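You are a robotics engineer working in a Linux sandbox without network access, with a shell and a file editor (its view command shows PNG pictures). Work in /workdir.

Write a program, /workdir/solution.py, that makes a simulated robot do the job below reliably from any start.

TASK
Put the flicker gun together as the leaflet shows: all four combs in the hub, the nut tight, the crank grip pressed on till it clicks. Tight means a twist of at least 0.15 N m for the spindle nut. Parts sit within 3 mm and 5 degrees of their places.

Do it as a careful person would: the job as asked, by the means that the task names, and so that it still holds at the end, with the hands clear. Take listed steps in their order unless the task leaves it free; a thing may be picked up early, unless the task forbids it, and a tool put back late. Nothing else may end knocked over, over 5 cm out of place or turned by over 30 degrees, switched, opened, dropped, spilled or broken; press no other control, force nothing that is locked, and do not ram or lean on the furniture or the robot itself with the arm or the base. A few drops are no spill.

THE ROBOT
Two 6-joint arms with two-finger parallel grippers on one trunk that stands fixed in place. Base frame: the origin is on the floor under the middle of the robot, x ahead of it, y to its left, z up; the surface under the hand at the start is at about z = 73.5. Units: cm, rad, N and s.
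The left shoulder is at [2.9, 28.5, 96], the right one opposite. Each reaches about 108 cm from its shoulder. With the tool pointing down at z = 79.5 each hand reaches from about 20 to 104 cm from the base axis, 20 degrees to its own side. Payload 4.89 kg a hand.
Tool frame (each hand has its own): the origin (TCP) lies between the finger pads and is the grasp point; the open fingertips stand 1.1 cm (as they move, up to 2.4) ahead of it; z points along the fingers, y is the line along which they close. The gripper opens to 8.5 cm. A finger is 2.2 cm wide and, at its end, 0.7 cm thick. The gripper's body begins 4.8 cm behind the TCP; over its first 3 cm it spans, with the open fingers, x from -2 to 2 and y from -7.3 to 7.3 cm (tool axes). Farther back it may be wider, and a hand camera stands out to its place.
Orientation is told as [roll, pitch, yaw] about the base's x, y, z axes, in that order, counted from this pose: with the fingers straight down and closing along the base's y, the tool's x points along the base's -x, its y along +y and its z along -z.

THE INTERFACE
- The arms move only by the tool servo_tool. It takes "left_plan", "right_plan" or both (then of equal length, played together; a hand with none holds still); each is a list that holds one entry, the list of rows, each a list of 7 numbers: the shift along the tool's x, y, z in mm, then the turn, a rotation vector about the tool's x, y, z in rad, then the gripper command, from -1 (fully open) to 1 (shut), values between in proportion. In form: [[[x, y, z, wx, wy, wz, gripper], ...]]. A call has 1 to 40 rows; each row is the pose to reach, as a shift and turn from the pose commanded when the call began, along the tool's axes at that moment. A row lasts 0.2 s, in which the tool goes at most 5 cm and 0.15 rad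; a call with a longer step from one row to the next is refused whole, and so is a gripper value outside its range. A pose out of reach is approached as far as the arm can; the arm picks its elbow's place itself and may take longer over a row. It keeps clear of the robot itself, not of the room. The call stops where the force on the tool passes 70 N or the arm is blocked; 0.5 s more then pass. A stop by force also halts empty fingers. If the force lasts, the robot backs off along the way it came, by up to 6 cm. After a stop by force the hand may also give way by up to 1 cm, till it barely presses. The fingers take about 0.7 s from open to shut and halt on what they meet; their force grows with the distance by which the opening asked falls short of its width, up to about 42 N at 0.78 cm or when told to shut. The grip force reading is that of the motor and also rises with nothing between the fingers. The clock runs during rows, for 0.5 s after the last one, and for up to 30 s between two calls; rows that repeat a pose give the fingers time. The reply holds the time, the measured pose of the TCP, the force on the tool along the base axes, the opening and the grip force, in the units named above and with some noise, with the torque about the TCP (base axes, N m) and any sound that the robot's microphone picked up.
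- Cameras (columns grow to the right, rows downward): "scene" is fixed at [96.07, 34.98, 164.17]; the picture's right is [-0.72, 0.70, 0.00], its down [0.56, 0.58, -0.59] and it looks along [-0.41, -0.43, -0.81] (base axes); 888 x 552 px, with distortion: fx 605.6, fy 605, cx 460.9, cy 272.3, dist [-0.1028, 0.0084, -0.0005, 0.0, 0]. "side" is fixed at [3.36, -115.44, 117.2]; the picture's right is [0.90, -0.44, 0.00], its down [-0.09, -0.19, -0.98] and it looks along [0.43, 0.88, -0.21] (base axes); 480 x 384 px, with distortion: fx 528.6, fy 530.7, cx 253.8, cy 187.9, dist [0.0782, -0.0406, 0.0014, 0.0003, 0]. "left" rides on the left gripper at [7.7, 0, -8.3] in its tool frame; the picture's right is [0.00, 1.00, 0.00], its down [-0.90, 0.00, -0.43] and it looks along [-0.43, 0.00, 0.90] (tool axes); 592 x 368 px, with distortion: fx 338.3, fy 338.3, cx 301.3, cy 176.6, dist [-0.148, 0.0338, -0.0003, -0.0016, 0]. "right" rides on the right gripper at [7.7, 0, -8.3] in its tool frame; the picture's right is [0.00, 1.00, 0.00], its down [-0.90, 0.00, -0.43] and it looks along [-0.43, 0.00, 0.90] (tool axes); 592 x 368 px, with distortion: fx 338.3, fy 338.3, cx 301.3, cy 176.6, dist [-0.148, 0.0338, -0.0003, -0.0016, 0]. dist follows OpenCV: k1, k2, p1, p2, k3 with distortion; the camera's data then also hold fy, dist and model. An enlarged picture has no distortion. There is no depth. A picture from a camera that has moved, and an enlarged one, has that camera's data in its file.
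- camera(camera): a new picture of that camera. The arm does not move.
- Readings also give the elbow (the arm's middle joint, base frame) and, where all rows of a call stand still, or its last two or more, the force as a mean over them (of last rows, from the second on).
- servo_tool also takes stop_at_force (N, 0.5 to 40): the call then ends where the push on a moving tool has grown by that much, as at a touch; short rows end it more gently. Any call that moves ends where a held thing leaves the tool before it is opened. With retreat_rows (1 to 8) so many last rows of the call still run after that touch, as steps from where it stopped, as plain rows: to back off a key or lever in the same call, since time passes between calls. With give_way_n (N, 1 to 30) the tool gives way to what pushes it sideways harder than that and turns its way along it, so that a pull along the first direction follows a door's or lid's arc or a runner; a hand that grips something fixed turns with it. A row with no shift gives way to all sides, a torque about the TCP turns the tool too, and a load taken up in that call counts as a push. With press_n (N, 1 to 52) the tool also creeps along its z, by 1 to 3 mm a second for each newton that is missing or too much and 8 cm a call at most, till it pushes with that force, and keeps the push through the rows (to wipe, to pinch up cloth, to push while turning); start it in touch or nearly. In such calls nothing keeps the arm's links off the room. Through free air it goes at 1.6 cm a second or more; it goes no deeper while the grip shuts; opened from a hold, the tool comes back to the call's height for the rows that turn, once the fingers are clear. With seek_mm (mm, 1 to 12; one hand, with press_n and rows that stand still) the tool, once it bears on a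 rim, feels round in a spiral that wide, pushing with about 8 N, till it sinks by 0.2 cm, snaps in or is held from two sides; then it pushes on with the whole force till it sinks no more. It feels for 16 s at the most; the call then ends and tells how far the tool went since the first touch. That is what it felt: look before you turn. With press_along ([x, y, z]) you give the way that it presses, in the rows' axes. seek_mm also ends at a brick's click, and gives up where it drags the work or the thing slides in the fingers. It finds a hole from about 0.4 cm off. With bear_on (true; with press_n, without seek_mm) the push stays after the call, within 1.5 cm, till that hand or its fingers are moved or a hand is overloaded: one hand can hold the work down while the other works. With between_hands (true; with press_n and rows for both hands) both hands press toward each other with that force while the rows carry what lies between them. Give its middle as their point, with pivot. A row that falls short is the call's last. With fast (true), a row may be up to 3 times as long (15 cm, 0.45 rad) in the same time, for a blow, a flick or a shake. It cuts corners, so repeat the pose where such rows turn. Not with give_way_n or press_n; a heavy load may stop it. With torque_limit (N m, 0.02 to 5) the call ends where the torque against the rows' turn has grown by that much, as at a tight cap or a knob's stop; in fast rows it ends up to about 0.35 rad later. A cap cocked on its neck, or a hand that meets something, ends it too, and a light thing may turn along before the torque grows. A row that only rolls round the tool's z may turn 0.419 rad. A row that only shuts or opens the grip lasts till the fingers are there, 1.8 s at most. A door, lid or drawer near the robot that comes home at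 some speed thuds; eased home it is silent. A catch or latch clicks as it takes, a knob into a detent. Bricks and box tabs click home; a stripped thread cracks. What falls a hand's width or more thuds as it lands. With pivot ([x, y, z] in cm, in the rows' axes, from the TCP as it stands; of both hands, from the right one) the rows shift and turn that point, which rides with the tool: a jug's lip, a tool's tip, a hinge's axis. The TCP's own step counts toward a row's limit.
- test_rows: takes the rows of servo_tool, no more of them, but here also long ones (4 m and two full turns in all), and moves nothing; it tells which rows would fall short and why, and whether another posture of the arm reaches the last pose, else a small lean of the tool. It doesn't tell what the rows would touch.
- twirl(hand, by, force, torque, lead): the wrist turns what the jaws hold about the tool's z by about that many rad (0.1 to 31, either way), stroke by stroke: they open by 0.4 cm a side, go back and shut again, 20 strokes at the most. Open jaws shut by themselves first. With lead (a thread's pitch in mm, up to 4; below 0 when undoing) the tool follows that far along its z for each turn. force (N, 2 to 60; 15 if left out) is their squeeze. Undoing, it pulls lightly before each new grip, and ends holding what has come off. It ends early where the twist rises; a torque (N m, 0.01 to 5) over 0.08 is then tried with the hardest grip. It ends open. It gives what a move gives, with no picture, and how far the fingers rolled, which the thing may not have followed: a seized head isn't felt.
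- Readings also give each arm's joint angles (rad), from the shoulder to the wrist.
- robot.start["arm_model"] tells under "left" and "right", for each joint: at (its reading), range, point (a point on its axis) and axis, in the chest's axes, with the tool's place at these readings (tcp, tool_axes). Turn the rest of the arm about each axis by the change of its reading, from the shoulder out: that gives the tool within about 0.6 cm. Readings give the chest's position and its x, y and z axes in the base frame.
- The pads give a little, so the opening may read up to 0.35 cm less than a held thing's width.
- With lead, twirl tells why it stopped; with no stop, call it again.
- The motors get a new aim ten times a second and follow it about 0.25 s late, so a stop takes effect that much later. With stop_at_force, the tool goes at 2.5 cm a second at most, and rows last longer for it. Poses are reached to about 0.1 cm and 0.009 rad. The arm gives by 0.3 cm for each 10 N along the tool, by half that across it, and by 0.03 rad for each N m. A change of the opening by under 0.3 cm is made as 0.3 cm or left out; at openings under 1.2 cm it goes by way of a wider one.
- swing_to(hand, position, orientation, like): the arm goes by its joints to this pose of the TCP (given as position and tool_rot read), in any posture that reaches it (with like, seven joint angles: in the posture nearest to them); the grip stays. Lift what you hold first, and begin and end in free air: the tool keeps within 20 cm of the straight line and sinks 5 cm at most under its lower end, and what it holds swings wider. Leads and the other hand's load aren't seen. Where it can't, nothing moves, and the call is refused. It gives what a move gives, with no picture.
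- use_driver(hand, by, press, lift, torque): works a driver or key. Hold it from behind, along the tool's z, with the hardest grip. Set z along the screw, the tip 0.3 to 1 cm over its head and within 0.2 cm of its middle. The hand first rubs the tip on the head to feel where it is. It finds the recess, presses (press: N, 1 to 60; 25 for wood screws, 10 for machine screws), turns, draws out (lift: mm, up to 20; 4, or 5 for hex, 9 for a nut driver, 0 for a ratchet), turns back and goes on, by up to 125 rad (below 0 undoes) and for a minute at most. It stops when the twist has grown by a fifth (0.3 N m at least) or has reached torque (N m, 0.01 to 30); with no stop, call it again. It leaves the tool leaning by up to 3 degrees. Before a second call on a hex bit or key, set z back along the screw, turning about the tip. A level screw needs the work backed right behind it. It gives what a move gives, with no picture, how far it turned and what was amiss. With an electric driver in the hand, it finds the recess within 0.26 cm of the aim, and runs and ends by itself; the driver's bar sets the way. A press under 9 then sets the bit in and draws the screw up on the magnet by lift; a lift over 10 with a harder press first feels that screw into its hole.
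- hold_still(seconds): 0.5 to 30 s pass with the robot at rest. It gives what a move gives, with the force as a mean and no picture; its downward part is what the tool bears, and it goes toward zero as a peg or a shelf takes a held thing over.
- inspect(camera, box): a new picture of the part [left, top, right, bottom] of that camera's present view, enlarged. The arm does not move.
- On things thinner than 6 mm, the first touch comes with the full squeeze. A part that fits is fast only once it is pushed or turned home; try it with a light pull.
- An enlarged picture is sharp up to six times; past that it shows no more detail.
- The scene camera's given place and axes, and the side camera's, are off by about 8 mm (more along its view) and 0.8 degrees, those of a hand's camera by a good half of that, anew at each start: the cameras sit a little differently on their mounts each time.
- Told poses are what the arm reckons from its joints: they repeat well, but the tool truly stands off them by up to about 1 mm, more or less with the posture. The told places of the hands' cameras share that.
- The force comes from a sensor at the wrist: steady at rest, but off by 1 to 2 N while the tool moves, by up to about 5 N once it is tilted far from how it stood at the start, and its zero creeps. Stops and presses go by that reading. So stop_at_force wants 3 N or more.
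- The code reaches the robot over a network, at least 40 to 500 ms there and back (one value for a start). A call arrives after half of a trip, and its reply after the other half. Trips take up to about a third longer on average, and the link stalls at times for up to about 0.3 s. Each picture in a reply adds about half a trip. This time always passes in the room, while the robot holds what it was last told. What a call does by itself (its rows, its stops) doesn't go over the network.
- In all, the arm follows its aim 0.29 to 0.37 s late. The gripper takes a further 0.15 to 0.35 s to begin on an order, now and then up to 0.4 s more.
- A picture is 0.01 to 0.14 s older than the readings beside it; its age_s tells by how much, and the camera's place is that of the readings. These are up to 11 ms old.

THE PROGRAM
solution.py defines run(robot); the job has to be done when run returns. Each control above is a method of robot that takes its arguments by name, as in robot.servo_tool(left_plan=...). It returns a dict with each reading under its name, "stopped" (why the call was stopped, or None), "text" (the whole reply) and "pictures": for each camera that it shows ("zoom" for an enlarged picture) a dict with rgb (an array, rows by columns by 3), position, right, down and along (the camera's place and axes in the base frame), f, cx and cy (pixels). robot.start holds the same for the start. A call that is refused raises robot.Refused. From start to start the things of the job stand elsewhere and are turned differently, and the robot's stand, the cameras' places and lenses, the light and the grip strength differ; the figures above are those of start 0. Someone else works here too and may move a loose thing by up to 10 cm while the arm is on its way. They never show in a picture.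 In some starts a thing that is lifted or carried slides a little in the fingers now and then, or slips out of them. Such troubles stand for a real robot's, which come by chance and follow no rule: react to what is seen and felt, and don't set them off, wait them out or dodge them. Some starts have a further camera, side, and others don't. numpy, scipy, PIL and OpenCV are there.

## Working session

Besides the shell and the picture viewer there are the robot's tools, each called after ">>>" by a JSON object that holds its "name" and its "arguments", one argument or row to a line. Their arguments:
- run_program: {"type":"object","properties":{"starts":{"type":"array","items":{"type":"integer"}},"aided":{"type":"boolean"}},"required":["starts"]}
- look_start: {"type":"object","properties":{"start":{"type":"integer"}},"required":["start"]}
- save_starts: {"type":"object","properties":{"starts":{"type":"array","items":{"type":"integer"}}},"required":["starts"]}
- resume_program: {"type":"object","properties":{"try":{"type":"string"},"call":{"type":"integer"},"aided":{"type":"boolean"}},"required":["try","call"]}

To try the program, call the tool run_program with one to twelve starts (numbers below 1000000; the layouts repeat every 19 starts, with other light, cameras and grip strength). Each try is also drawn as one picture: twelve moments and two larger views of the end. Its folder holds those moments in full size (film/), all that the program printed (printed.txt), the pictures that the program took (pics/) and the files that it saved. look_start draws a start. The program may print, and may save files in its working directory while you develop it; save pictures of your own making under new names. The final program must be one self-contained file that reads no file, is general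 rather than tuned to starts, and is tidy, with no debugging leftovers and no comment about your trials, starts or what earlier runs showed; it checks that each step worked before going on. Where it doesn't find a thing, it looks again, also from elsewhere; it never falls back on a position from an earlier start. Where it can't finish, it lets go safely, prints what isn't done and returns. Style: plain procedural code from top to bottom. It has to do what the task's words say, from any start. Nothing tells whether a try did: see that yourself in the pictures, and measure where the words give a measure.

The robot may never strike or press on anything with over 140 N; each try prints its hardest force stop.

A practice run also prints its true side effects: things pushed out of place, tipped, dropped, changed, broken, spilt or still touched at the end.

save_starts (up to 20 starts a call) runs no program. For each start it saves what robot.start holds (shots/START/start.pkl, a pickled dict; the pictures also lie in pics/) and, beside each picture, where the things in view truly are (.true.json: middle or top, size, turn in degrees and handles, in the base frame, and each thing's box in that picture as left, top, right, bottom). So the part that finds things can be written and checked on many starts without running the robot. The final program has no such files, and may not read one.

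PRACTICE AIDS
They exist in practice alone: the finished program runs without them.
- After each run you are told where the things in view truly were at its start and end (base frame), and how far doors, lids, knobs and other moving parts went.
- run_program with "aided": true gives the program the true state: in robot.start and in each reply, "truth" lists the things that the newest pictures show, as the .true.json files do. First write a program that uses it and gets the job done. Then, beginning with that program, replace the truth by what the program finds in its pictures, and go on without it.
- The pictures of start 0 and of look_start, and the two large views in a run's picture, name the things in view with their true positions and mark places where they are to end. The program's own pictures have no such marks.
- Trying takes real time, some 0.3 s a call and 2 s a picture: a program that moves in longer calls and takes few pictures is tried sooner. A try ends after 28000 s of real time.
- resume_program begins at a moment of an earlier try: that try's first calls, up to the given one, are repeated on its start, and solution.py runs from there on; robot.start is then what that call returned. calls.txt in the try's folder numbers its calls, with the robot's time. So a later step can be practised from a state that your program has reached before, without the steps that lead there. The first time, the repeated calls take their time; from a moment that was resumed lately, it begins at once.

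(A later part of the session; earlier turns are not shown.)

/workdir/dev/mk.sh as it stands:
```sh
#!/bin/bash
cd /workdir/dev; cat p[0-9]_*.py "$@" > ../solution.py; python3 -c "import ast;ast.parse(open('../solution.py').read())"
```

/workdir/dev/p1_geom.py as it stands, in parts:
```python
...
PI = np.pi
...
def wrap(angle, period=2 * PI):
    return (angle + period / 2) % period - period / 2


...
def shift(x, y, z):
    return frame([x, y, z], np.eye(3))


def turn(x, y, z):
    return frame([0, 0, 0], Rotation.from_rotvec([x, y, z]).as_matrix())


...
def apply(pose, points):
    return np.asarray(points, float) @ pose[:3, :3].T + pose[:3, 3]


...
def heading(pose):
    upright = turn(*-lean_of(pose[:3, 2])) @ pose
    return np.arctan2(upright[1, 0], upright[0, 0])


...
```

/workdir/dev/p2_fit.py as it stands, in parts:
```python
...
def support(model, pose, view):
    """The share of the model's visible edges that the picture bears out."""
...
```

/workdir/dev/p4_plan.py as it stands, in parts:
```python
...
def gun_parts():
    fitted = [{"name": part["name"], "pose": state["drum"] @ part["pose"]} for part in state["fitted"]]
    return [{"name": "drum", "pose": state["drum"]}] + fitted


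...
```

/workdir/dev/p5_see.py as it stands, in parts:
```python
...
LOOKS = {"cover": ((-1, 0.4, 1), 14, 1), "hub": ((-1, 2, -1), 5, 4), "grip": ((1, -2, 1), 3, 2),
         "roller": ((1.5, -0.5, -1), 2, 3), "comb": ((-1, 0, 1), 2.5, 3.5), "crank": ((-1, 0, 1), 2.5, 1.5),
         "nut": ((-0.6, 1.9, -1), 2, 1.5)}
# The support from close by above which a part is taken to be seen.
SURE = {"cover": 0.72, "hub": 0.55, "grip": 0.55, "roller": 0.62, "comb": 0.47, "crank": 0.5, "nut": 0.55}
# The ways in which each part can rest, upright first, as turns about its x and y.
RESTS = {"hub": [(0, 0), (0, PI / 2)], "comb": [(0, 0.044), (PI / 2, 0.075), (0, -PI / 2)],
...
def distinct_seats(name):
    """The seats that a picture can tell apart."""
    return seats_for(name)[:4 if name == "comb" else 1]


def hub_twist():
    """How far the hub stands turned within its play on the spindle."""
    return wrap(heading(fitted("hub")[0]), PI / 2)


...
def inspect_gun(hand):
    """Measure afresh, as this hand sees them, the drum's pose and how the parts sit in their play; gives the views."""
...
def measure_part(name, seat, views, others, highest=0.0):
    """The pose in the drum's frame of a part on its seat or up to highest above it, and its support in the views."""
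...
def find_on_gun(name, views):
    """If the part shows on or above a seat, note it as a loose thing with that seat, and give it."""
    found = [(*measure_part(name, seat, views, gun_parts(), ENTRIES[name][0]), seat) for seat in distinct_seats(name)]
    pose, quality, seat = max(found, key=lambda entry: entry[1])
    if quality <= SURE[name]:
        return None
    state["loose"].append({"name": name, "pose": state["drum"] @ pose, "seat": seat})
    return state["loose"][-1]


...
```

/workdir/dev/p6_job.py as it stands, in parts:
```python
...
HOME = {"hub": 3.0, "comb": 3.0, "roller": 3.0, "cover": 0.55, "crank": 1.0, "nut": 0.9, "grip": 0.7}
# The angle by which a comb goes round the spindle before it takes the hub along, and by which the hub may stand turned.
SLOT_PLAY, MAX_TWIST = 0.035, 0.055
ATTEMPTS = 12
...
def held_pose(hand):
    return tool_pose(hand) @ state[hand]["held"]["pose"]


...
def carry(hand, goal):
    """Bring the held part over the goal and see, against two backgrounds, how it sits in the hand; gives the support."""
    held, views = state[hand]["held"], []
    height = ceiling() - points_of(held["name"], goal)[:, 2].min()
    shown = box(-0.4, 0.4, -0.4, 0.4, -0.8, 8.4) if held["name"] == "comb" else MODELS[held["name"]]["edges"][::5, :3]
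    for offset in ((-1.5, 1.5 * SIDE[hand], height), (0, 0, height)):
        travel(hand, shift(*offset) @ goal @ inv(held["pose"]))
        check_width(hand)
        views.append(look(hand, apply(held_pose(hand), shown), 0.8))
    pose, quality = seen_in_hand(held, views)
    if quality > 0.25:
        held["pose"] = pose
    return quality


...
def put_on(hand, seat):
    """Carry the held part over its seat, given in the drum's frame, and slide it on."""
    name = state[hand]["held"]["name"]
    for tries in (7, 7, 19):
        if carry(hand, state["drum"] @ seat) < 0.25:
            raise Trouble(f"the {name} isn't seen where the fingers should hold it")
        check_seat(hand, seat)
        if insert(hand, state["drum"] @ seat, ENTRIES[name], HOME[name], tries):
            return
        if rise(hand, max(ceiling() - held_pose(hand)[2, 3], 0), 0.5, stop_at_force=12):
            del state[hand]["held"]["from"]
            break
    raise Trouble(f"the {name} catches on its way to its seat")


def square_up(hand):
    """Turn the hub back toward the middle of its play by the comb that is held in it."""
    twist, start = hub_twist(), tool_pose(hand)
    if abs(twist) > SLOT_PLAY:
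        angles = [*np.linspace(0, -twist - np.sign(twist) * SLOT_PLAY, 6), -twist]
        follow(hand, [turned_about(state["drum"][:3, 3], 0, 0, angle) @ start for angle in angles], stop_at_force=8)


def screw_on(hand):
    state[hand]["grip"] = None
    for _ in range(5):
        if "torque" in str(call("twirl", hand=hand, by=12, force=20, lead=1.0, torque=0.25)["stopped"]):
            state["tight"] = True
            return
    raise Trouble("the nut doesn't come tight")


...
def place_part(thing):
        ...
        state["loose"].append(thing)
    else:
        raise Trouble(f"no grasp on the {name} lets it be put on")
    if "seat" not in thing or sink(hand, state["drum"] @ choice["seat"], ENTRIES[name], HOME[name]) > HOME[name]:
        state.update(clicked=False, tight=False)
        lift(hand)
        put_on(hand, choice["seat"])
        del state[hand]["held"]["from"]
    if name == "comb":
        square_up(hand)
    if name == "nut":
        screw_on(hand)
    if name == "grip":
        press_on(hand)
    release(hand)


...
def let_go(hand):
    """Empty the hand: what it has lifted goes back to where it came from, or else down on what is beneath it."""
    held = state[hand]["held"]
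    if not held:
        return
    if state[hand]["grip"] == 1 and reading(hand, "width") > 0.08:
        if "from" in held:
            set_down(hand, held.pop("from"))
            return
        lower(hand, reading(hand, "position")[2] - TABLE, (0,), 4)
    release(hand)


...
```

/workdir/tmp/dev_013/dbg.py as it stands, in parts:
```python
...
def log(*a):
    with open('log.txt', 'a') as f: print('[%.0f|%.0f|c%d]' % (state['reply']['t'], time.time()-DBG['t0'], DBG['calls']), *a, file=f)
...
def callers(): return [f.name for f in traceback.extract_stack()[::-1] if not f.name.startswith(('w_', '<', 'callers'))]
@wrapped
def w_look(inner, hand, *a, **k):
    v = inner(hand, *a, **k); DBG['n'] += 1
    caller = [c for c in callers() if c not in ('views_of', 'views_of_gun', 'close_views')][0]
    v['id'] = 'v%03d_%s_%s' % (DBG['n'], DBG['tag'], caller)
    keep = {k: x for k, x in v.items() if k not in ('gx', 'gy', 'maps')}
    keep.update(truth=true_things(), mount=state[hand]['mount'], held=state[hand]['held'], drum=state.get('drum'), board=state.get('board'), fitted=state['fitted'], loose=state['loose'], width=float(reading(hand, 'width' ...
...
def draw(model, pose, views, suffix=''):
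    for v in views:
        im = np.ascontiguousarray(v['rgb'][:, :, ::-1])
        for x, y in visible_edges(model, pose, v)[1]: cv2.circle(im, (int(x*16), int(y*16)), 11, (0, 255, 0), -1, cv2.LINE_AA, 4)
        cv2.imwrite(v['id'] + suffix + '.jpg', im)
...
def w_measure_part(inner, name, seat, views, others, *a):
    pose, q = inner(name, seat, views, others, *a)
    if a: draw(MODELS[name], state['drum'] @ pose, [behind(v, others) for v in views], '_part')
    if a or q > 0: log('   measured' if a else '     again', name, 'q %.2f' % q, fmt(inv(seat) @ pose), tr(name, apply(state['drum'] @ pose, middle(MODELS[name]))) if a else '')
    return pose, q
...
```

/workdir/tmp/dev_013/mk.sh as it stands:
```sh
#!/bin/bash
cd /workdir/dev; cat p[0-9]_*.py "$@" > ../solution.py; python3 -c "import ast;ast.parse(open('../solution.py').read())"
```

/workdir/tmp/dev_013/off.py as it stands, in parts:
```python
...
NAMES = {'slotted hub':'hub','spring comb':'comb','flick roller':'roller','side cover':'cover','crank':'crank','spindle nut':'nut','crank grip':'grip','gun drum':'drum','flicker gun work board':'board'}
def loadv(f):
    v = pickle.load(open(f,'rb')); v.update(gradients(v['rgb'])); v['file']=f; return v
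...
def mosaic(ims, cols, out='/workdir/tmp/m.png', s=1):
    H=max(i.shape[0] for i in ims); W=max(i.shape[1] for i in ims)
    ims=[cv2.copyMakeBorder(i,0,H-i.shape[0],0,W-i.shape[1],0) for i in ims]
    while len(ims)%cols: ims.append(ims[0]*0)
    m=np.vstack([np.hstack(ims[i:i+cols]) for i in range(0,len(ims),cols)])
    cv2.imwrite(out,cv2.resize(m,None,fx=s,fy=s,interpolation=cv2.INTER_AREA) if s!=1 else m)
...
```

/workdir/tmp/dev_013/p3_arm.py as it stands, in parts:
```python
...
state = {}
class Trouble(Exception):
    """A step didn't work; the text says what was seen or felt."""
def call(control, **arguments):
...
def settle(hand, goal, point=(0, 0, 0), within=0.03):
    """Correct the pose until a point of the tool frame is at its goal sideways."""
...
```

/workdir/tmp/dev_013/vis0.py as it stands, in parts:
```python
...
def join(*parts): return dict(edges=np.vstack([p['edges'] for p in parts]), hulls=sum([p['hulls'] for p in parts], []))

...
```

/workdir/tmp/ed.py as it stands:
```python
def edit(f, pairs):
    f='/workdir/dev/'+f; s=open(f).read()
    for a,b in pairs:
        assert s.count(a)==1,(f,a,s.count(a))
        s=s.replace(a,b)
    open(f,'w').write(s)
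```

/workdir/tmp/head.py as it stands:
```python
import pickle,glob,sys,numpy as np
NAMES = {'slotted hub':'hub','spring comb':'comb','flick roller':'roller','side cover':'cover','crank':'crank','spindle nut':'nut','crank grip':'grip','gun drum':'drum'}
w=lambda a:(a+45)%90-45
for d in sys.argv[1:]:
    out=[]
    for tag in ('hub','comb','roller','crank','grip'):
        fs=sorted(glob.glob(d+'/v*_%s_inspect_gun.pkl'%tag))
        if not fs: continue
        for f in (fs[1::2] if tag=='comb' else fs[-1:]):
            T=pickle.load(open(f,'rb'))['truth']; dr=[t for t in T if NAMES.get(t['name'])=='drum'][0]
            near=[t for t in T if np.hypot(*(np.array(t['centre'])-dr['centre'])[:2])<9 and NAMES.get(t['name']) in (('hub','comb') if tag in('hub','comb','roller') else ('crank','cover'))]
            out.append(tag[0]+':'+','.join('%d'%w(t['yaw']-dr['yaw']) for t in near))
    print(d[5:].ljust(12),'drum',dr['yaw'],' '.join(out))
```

```bash
cd /workdir; cat > tmp/a.py <<'E'
exec(open('dev/off.py').read())
import copy
w=lambda a:(a+45)%90-45
for d in sorted(glob.glob('runs/013_*'))[int(sys.argv[1])::2]:
    fs=sorted(glob.glob(d+'/v*comb_inspect_gun.pkl')); out=[]
    for a,b in list(zip(fs[::2],fs[1::2]))[:5]:
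        vs=[loadv(a),loadv(b)]; v=vs[0]
        state.update(drum=v['drum'],fitted=copy.deepcopy(v['fitted']),loose=[],board=v['board'])
        views_of_gun=lambda *a: vs
        t0=time.process_time(); inspect_gun('right')
        qs=sorted([(measure_part('comb',s,vs,gun_parts(),8.4)[1]) for s in distinct_seats('comb')])[::-1]
        T=v['truth']; dr=[t for t in T if NAMES.get(t['name'])=='drum'][0]; hb=[t for t in T if NAMES.get(t['name'])=='hub'][0]
        out.append('%.1f/%d '%(np.degrees(hub_twist()),w(hb['yaw']-dr['yaw']))+','.join('%.2f'%q for q in qs[:2]))
    print(d[-2:],' | '.join(out),'cpu %.0f'%(time.process_time()-t0))
E
(python3 tmp/a.py 0 > tmp/o0.txt &  python3 tmp/a.py 1 > tmp/o1.txt; wait); cat tmp/o0.txt tmp/o1.txt
```

```text
38 0.3/0 0.64,0.25 | -0.4/-1 0.60,0.31 | -0.6/-1 0.58,0.27 | -0.0/-1 0.72 cpu 5
40 -0.5/-1 0.70,0.27 | 0.0/-1 0.56,0.22 | -0.4/-1 0.57,0.28 | -0.6/-1 0.69 cpu 5
42 1.0/1 0.67,0.31 | 0.4/1 0.52,0.28 | 2.1/2 0.58,0.29 | 1.9/2 0.55,0.21 | 2.6/2 0.63 cpu 5
44 1.2/1 0.61,0.24 | 1.2/1 0.59,0.28 | 1.4/1 0.61,0.30 | 3.8/3 0.67 cpu 5
46 -0.6/0 0.68,0.32 | 0.1/0 0.58,0.27 | 0.3/0 0.55,0.26 | -0.2/0 0.64 cpu 6
48 0.2/0 0.65,0.25 | -0.1/0 0.67,0.28 | -0.2/0 0.68,0.25 | 0.1/0 0.66 cpu 5
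39 -0.5/0 0.65,0.26 | -0.9/0 0.66,0.28 | -0.6/0 0.62,0.24 | -0.6/0 0.63 cpu 5
41 1.2/1 0.61,0.28 | 1.4/1 0.62,0.32 | 1.7/1 0.66,0.25 | 1.3/1 0.68 cpu 5
43 -0.3/-1 0.59,0.28 | -0.3/-1 0.62,0.27 | 0.6/0 0.63,0.27 | 0.3/0 0.71 cpu 5
45 -0.1/0 0.66,0.27 | -1.0/-1 0.66,0.25 | -1.4/-1 0.68,0.22 | -2.0/-1 0.71 cpu 5
47 0.2/0 0.66,0.28 | 0.0/0 0.31,0.24 | 0.4/0 0.32,0.29 | 0.5/0 0.62,0.32 | -0.3/-1 0.63,0.20 cpu 4
49 1.4/1 0.64,0.26 | 1.4/1 0.68,0.30 | 1.0/1 0.69,0.27 | 0.9/1 0.68 cpu 5
```

```bash
cd /workdir; grep "search crank" runs/013_start45/log.txt | cut -c1-200;  grep "hold q 0.30" runs/013_start42/log.txt | cut -c1-200; cat > tmp/a.py <<'E'
exec(open('dev/off.py').read())
import re
def ids(d,pat): return [int(l.split(' v')[-1][:3]) for l in open(d+'/log.txt') if pat in l]
ims=[]
for d,pat in (('runs/013_start45','search crank q 0.44'),('runs/013_start42','hold q 0.30')):
    n=ids(d,pat)[0]; ims+=[cv2.imread(glob.glob(d+'/v%03d*.jpg'%k)[0]) for k in (n-1,n)]
ims+=[cv2.imread(f) for f in sorted(glob.glob('runs/013_start46/v*crank_inspect_gun_part.jpg'))[-2:]]
mosaic(ims,2)
E
python3 tmp/a.py
```

```text
[195|164|c89]    search crank q 0.23 at [ 29.5 -63.6  74.6] centre [ 25.35 -66.42  76.34] tilt 12 true [([56.4, 32.3, 76.3], -105.0, 0)] v037
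[210|178|c96]    search crank q 0.44 at [39.  26.6 74.6] centre [38.94 23.47 73.95] tilt 8 true [([56.4, 32.3, 76.3], -105.0, 0)] v039
[221|188|c102]    search crank q 0.80 at [55.8 29.6 75.5] centre [56.57 32.37 76.28] tilt 1 true [([56.4, 32.3, 76.3], -105.0, 0)] v041
[2093|2109|c1005]    hold q 0.30 [0.06 -0.04 0.05] lean 0.3 -0.4 head -0.0 w 2.52 believed [80.46 11.12 90.33] [([80.5, 11.0, 90.1], -35.0, 1)] v232 cpu 1
```

View /workdir/tmp/m.png

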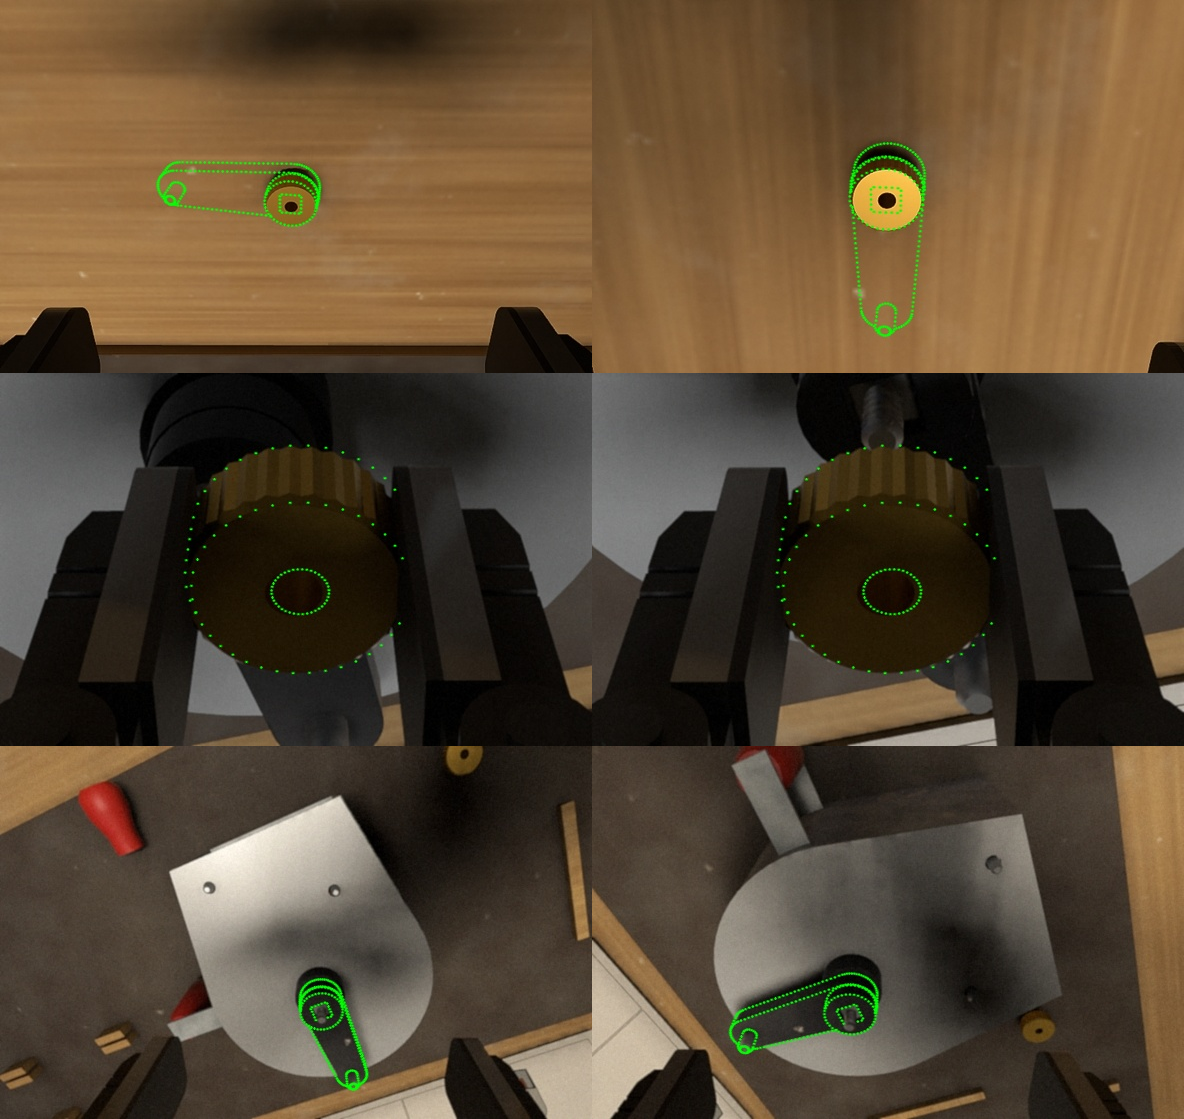

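```bash
cd /workdir; cat > tmp/e.py <<'E'
exec(open('tmp/ed.py').read())
edit('p5_see.py',[
('''"comb": ((-1, 0, 1), 2.5, 3.5), "crank": ((-1, 0, 1), 2.5, 1.5),
         "nut": ((-0.6, 1.9, -1), 2, 1.5)}
# The support from close by above which a part is taken to be seen.
SURE = {"cover": 0.72, "hub": 0.55, "grip": 0.55, "roller": 0.62, "comb": 0.47, "crank": 0.5, "nut": 0.55}
''','''"nut": ((-0.6, 1.9, -1), 2, 1.5), "comb": ((-1, 0, 1), 2.5, 3.5),
         "crank": ((-1, 0, 1), 2.5, 1.5)}
# The support from close by above which a part is taken to be seen, loose and on the gun.
SURE = {"cover": 0.72, "hub": 0.55, "grip": 0.55, "roller": 0.62, "nut": 0.55, "comb": 0.47, "crank": 0.5}
SURE_ON_GUN = {"cover": 0.74, "hub": 0.45, "grip": 0.5, "roller": 0.5, "nut": 0.55, "comb": 0.42, "crank": 0.38}
'''),
('''    if quality <= SURE[name]:''','''    if quality < SURE_ON_GUN[name]:'''),
])
edit('p6_job.py',[
('''how it sits in the hand; gives the support."""''','''how it sits in the hand."""'''),
('''        held["pose"] = pose
    return quality
''','''        held["pose"] = pose
'''),
('''        if carry(hand, state["drum"] @ seat) < 0.25:
            raise Trouble(f"the {name} isn't seen where the fingers should hold it")
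''','''        carry(hand, state["drum"] @ seat)
'''),
('''    if not held:
        return
    if state''','''    if not held:
        return
    call("hold_still", seconds=1.0)
    if state'''),
])
edit('dbg.py',[('''    if a or q > 0: log(''','''    if (a and (q > 0.3 or name != 'comb')) or (not a and name == 'hub'): log('''),
('''    if a: draw(''','''    if a and (q > 0.3 or name != 'comb'): draw('''),
('''@wrapped
def w_calibrate''','''@wrapped
def w_square_up(inner, hand):
    if abs(hub_twist()) > SLOT_PLAY: log('> square_up  ', 'twist %.1f' % np.degrees(hub_twist()))
    inner(hand)
@wrapped
def w_calibrate''')])
E
python3 tmp/e.py
cat > dev/t6.py <<'E'

@wrapped
def w_put_on(inner, hand, seat):
    name = state[hand]['held']['name']
    return inner(hand, seat @ turn(0, 0, 0.115 * (1 if state['drum'][1, 3] > 10 else -1)) if name == 'hub' else seat)
@wrapped
def w_assemble(inner, name):
    return len(state['fitted']) < 3 and inner(name)
E
dev/mk.sh dbg.py t6.py
```

```text
(no output)
```

>>> {"name": "run_program", "arguments": {
  "starts": [40,44],
  "aided": true
}}

```text
start 40: the program ran to its end; ended at 583 s after 234 calls; force stops 0; side effects: none; picture: runs/016_start40/film.png
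truly, at the start (base frame, cm): slotted hub middle [58.7, -11.5, 78.6], turned -48.0 degrees; spring comb middle [67.0, -11.8, 78.5], turned -90.0 degrees; spring comb middle [67.0, -23.8, 78.5], turned -90.0 degrees; spring comb middle [74.5, -11.8, 78.5], turned -90.0 degrees; spring comb middle [74.5, -23.8, 78.5], turned -90.0 degrees; flick roller middle [56.0, -21.0, 78.6], turned -90.0 degrees; side cover middle [70.8, 45.0, 76.0], turned 15.0 degrees; crank middle [49.3, 49.1, 75.5], turned -139.0 degrees; spindle nut middle [54.5, 24.7, 75.2], turned -144.0 degrees; crank grip middle [45.4, -27.9, 75.2], turned -124.0 degrees; gun drum middle [63.9, 8.4, 81.1], turned -90.0 degrees; flicker gun work board middle [65.0, 11.0, 74.9], turned -90.0 degrees; leaflet middle [95.4, 12.1, 86.8], turned -91.0 degrees
truly, at the end (base frame, cm): slotted hub middle [65.4, 11.1, 78.9], turned -1.0 degrees; spring comb middle [67.0, -11.9, 78.5], turned -90.0 degrees; spring comb middle [67.0, -23.9, 78.5], turned -90.0 degrees; spring comb middle [69.2, 11.1, 78.9], turned -1.0 degrees; spring comb middle [65.6, 14.9, 78.9], turned 87.0 degrees; flick roller middle [56.0, -21.0, 78.6], turned -90.0 degrees; side cover middle [70.8, 45.0, 76.0], turned 15.0 degrees; crank middle [49.3, 49.1, 75.5], turned -139.0 degrees; spindle nut middle [54.5, 24.7, 75.2], turned -144.0 degrees; crank grip middle [45.4, -27.9, 75.2], turned -124.0 degrees
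Not fitted: comb, comb, roller, cover, crank, nut, grip.

start 44: the program ran to its end; ended at 478 s after 195 calls; force stops 0; side effects: none; picture: runs/016_start44/film.png
truly, at the start (base frame, cm): slotted hub middle [68.1, -23.6, 78.6], turned 150.0 degrees; spring comb middle [77.0, -21.8, 78.5], turned -90.0 degrees; spring comb middle [77.0, -33.8, 78.5], turned -90.0 degrees; spring comb middle [84.5, -21.9, 78.5], turned -90.0 degrees; spring comb middle [84.5, -33.9, 78.5], turned -90.0 degrees; flick roller middle [66.0, -31.0, 78.6], turned -90.0 degrees; side cover middle [82.0, 33.1, 76.0], turned -118.0 degrees; crank middle [56.9, 35.7, 75.5], turned -168.0 degrees; spindle nut middle [66.9, 28.6, 75.2], turned -59.0 degrees; crank grip middle [65.4, -42.1, 75.8], turned 66.0 degrees; gun drum middle [73.9, -1.6, 81.1], turned -90.0 degrees; flicker gun work board middle [75.0, 1.0, 74.9], turned -90.0 degrees
truly, at the end (base frame, cm): slotted hub middle [75.6, 0.9, 78.9], turned 177.0 degrees; spring comb middle [77.0, -21.9, 78.5], turned -90.0 degrees; spring comb middle [77.0, -33.9, 78.5], turned -90.0 degrees; spring comb middle [79.4, 0.7, 78.9], turned -3.0 degrees; spring comb middle [75.8, 4.7, 78.9], turned 88.0 degrees; flick roller middle [66.0, -31.0, 78.6], turned -90.0 degrees; side cover middle [82.0, 33.0, 76.0], turned -118.0 degrees; crank middle [56.9, 35.7, 75.5], turned -168.0 degrees; spindle nut middle [66.9, 28.6, 75.2], turned -59.0 degrees; crank grip middle [65.4, -42.1, 75.8], turned 66.0 degrees
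Not fitted: comb, comb, roller, cover, crank, nut, grip.
```

```bash
cd /workdir; for s in 40 44; do grep "again hub\|measured\|square_up\|TROUBLE\|==\|plan" runs/016_start$s/log.txt | cut -c1-170; done; python3 tmp/head.py runs/016*
```

```text
[0|1|c2] == hub
[109|62|c47]    measured hub q 0.10 [-0.03 -0.03 9.60] lean -0.5 0.7 head -2.0 [([58.7, -11.5, 78.6], -48.0, 0)]
[231|139|c99]    plan direct right hub cost 0.8 grasp [0.00 0.00 8.81] lean -0.0 0.0 head -135.1 | pick tilt 0 str 50.6 roll 0.36 | put tilt 0 str 69.5 roll -0.22 cpu 2.6
[324|215|c138]    measured hub q 0.79 [0.05 -0.01 -0.00] lean -0.0 -0.3 head 5.8 [([65.4, 11.1, 78.9], 7.0, 0)]
[324|215|c138] == comb
[324|215|c138]    plan direct right comb cost 0.5 grasp [2.50 0.00 7.76] lean 0.0 5.2 head 0.0 | pick tilt 7 str 59.5 roll 1.59 | put tilt 5 str 73.2 roll -1.05 cpu 0.2
[390|268|c165] > square_up   twist 5.8
[406|283|c173]      again hub q 0.77 [0.00 0.04 -0.01] lean 0.1 -0.1 head -1.6 
[406|284|c173]    measured comb q 0.57 [0.00 -0.12 -0.01] lean -0.4 -0.2 head -2.9 [([65.3, 14.9, 78.9], 90.0, 0)]
[406|286|c173]    measured comb q 0.31 [0.01 -0.01 -0.00] lean -0.3 -0.2 head 0.0 [([65.3, 14.9, 78.9], 90.0, 0)]
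[406|286|c173]    plan direct left comb cost 1.2 grasp [3.10 0.00 9.06] lean 0.0 -0.0 head 0.0 | pick tilt 0 str 54.7 roll -1.81 | put tilt 0 str 54.6 roll -1.86 cpu 0.1
[431|300|c179]      again hub q 0.79 [-0.02 0.01 -0.00] lean 0.1 0.1 head -0.0 
[466|323|c192] > square_up   twist 4.1
[482|337|c200]      again hub q 0.84 [0.01 0.02 -0.01] lean 0.1 -0.2 head -5.5 
[482|339|c200]    measured comb q 0.60 [-0.00 -0.17 -0.01] lean -0.5 -0.1 head -1.8 [([65.6, 14.9, 78.9], 86.0, 0)]
[482|340|c200] == comb
[482|340|c200]    plan direct right comb cost 0.9 grasp [2.40 0.00 8.46] lean 0.0 -0.0 head 0.0 | pick tilt 2 str 63.9 roll 1.79 | put tilt 0 str 72.5 roll 0.54 cpu 0.2
[502|352|c205]      again hub q 0.75 [-0.02 -0.00 -0.02] lean 0.0 0.0 head 0.0 
[571|415|c232]      again hub q 0.74 [-0.01 0.00 -0.01] lean 0.1 0.1 head 0.1 
[571|415|c232]    measured comb q 0.56 [-0.01 -0.01 0.02] lean -0.1 0.3 head 0.3 [([69.2, 11.1, 78.9], -1.0, 0)]
[0|1|c2] == hub
[106|60|c46]    measured hub q 0.15 [-0.01 0.01 0.00] lean 0.3 0.3 head 10.0 [([68.1, -23.6, 78.6], 150.0, 0)]
[229|137|c97]    plan direct right hub cost 0.8 grasp [-0.00 0.00 8.81] lean -0.0 -0.0 head -66.1 | pick tilt 0 str 54.5 roll 0.19 | put tilt 0 str 71.5 roll -0.02 cpu 2.
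[318|221|c133]    measured hub q 0.80 [0.05 0.01 0.01] lean -0.1 -0.3 head -4.1 [([75.6, 1.0, 78.9], 175.0, 0)]
[318|221|c133] == comb
[318|221|c133]    plan direct right comb cost 0.5 grasp [2.50 0.00 7.76] lean 0.0 5.2 head 0.0 | pick tilt 7 str 68.1 roll 1.47 | put tilt 5 str 75.3 roll -1.03 cpu 0.2
[382|274|c158] > square_up   twist -4.1
[398|289|c166]      again hub q 0.80 [0.00 0.01 -0.02] lean 0.1 -0.3 head 2.6 
[398|290|c166]    measured comb q 0.61 [-0.01 -0.04 -0.00] lean -0.3 0.2 head 1.0 [([75.7, 4.7, 78.9], 88.0, 1)]
[398|291|c166] == comb
[398|291|c166]    plan direct right comb cost 0.9 grasp [2.40 0.00 8.46] lean 0.0 -0.0 head 0.0 | pick tilt 2 str 70.3 roll 1.65 | put tilt 0 str 74.8 roll 0.41 cpu 0.2
[468|354|c194]      again hub q 0.77 [-0.04 -0.03 0.01] lean 0.0 0.0 head -0.9 
[468|354|c194]    measured comb q 0.63 [-0.04 -0.01 0.01] lean 0.1 0.5 head -0.4 [([79.4, 0.7, 78.9], -3.0, 1)]
016_start40  drum -90.0 h:7 c:4,0 c:4,0 c:-1,-4 c:-1,-4 c:-1,-1,-3
016_start44  drum -91.0 h:-4 c:-1,-1 c:-2,-2,-1
```

```bash
cd /workdir; cat > tmp/e.py <<'E'
exec(open('tmp/ed.py').read())
s=open('/workdir/dev/p6_job.py').read(); i=s.index('def square_up'); old=s[i:s.index('def screw_on')]
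edit('p6_job.py',[(old,'''def square_up(hand):
    """Turn the hub back to the middle of its play by the comb that is held in it, and leave the comb straight."""
    comb, in_hand = held_pose(hand), state[hand]["held"]["pose"]
    straight = comb @ turn(0, 0, -wrap(heading(inv(state["drum"]) @ comb), PI / 2))
    aside = apply(inv(straight), state["drum"][:3, 3])[1]
    for past in (-np.sign(hub_twist()) * SLOT_PLAY, 0):
        settle(hand, straight @ shift(0, aside + past, 0) @ inv(in_hand), in_hand[:3, 3])


'''),
('''    if name == "comb":
        square_up(hand)''','''    if name == "comb" and abs(hub_twist()) > 0.7 * MAX_TWIST:
        square_up(hand)'''),
('''# The angle by which a comb goes round the spindle before it takes the hub along, and by which the hub may stand turned.
SLOT_PLAY, MAX_TWIST = 0.035, 0.055''','''# How far a comb moves sideways before it takes the hub along, and the angle by which the hub may stand turned.
SLOT_PLAY, MAX_TWIST = 0.08, 0.055''')])
edit('dbg.py',[("    if abs(hub_twist()) > SLOT_PLAY: log(","    log(")])
E
python3 tmp/e.py; dev/mk.sh dbg.py t6.py
```

```text
(no output)
```

>>> {"name": "run_program", "arguments": {
  "starts": [40,44],
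  "aided": true
}}

```text
start 40: the program ran to its end; ended at 498 s after 205 calls; force stops 0; side effects: none; picture: runs/017_start40/film.png
truly, at the start (base frame, cm): slotted hub middle [58.7, -11.5, 78.6], turned -48.0 degrees; spring comb middle [67.0, -11.8, 78.5], turned -90.0 degrees; spring comb middle [67.0, -23.8, 78.5], turned -90.0 degrees; spring comb middle [74.5, -11.8, 78.5], turned -90.0 degrees; spring comb middle [74.5, -23.8, 78.5], turned -90.0 degrees; flick roller middle [56.0, -21.0, 78.6], turned -90.0 degrees; side cover middle [70.8, 45.0, 76.0], turned 15.0 degrees; crank middle [49.3, 49.1, 75.5], turned -139.0 degrees; spindle nut middle [54.5, 24.7, 75.2], turned -144.0 degrees; crank grip middle [45.4, -27.9, 75.2], turned -124.0 degrees; gun drum middle [63.9, 8.4, 81.1], turned -90.0 degrees; flicker gun work board middle [65.0, 11.0, 74.9], turned -90.0 degrees; leaflet middle [95.4, 12.1, 86.8], turned -91.0 degrees
truly, at the end (base frame, cm): slotted hub middle [65.6, 10.9, 78.9], turned 0.0 degrees; spring comb middle [67.0, -11.9, 78.5], turned -90.0 degrees; spring comb middle [67.0, -23.9, 78.5], turned -90.0 degrees; spring comb middle [69.4, 10.9, 78.9], turned 0.0 degrees; spring comb middle [65.6, 14.7, 78.9], turned 90.0 degrees; flick roller middle [56.0, -21.0, 78.6], turned -90.0 degrees; side cover middle [70.8, 45.0, 76.0], turned 15.0 degrees; crank middle [49.3, 49.1, 75.5], turned -139.0 degrees; spindle nut middle [54.5, 24.7, 75.2], turned -144.0 degrees; crank grip middle [45.4, -27.9, 75.2], turned -124.0 degrees
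Not fitted: comb, comb, roller, cover, crank, nut, grip.

start 44: the program ran to its end; ended at 492 s after 206 calls; force stops 0; side effects: none; picture: runs/017_start44/film.png
truly, at the start (base frame, cm): slotted hub middle [68.1, -23.6, 78.6], turned 150.0 degrees; spring comb middle [77.0, -21.8, 78.5], turned -90.0 degrees; spring comb middle [77.0, -33.8, 78.5], turned -90.0 degrees; spring comb middle [84.5, -21.9, 78.5], turned -90.0 degrees; spring comb middle [84.5, -33.9, 78.5], turned -90.0 degrees; flick roller middle [66.0, -31.0, 78.6], turned -90.0 degrees; side cover middle [82.0, 33.1, 76.0], turned -118.0 degrees; crank middle [56.9, 35.7, 75.5], turned -168.0 degrees; spindle nut middle [66.9, 28.6, 75.2], turned -59.0 degrees; crank grip middle [65.4, -42.1, 75.8], turned 66.0 degrees; gun drum middle [73.9, -1.6, 81.1], turned -90.0 degrees; flicker gun work board middle [75.0, 1.0, 74.9], turned -90.0 degrees
truly, at the end (base frame, cm): slotted hub middle [75.6, 0.7, 78.9], turned 178.0 degrees; spring comb middle [77.0, -21.9, 78.5], turned -90.0 degrees; spring comb middle [77.0, -33.9, 78.5], turned -90.0 degrees; spring comb middle [79.4, 0.6, 78.9], turned -2.0 degrees; spring comb middle [75.7, 4.5, 78.9], turned 88.0 degrees; flick roller middle [66.0, -31.0, 78.6], turned -90.0 degrees; side cover middle [82.0, 33.0, 76.0], turned -118.0 degrees; crank middle [56.9, 35.7, 75.5], turned -168.0 degrees; spindle nut middle [66.9, 28.6, 75.2], turned -59.0 degrees; crank grip middle [65.4, -42.1, 75.9], turned 66.0 degrees
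Not fitted: comb, comb, roller, cover, crank, nut, grip.
```

```bash
cd /workdir; for s in 40 44; do grep "again hub\|measured\|square_up\|TROUBLE" runs/017_start$s/log.txt | cut -c1-170; done; python3 tmp/head.py runs/017*
```

```text
[109|66|c47]    measured hub q 0.09 [0.00 0.02 8.70] lean 0.3 -0.2 head 2.4 [([58.7, -11.5, 78.6], -48.0, 0)]
[311|213|c128]    measured hub q 0.79 [0.05 -0.01 -0.01] lean 0.0 -0.3 head 6.1 [([65.6, 11.0, 78.9], 6.0, 0)]
[382|277|c157] > square_up   twist 6.1
[406|309|c171]      again hub q 0.75 [-0.02 0.00 -0.02] lean 0.2 -0.1 head -5.3 
[406|310|c171]    measured comb q 0.70 [-0.04 -0.12 0.02] lean 0.2 0.3 head -1.0 [([69.4, 10.9, 78.9], -1.0, 0)]
[487|407|c204]      again hub q 0.78 [-0.05 -0.02 -0.02] lean 0.2 0.1 head -0.5 
[487|407|c204]    measured comb q 0.60 [-0.00 -0.01 0.00] lean 0.3 0.0 head 0.1 [([65.6, 14.7, 78.9], 90.0, 1)]
[487|409|c204]    measured comb q 0.30 [0.00 0.10 -0.00] lean 0.2 -0.2 head 3.5 [([69.4, 10.9, 78.9], 0.0, 0)]
[106|63|c46]    measured hub q 0.15 [-0.00 0.02 0.00] lean 0.3 0.2 head 9.1 [([68.1, -23.6, 78.6], 150.0, 0)]
[323|223|c136]    measured hub q 0.80 [0.04 -0.02 -0.00] lean 0.0 -0.3 head -3.9 [([75.7, 0.7, 78.9], 175.0, 0)]
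[388|283|c163] > square_up   twist -3.9
[412|318|c178]      again hub q 0.77 [-0.03 0.04 -0.01] lean -0.1 -0.4 head 3.7 
[412|319|c178]    measured comb q 0.63 [-0.01 -0.02 -0.00] lean -0.3 0.1 head 0.1 [([75.7, 4.6, 78.9], 88.0, 0)]
[481|401|c205]      again hub q 0.77 [-0.03 -0.02 0.01] lean -0.1 -0.0 head -0.9 
[481|402|c205]    measured comb q 0.62 [-0.05 -0.01 0.01] lean 0.0 0.4 head -0.1 [([79.4, 0.6, 78.9], -2.0, 1)]
[481|403|c205]    measured comb q 0.31 [0.02 0.05 -0.01] lean 0.0 -0.5 head 4.4 [([79.4, 0.6, 78.9], -2.0, 1)]
017_start40  drum -90.0 h:6 c:1,-1 c:0,0,0
017_start44  drum -91.0 h:-4 c:0,-1 c:-1,-1,-1
```

```bash
cd /workdir; dev/mk.sh dbg.py; rm -rf runs/00* runs/010* runs/011*
```

```text
(no output)
```

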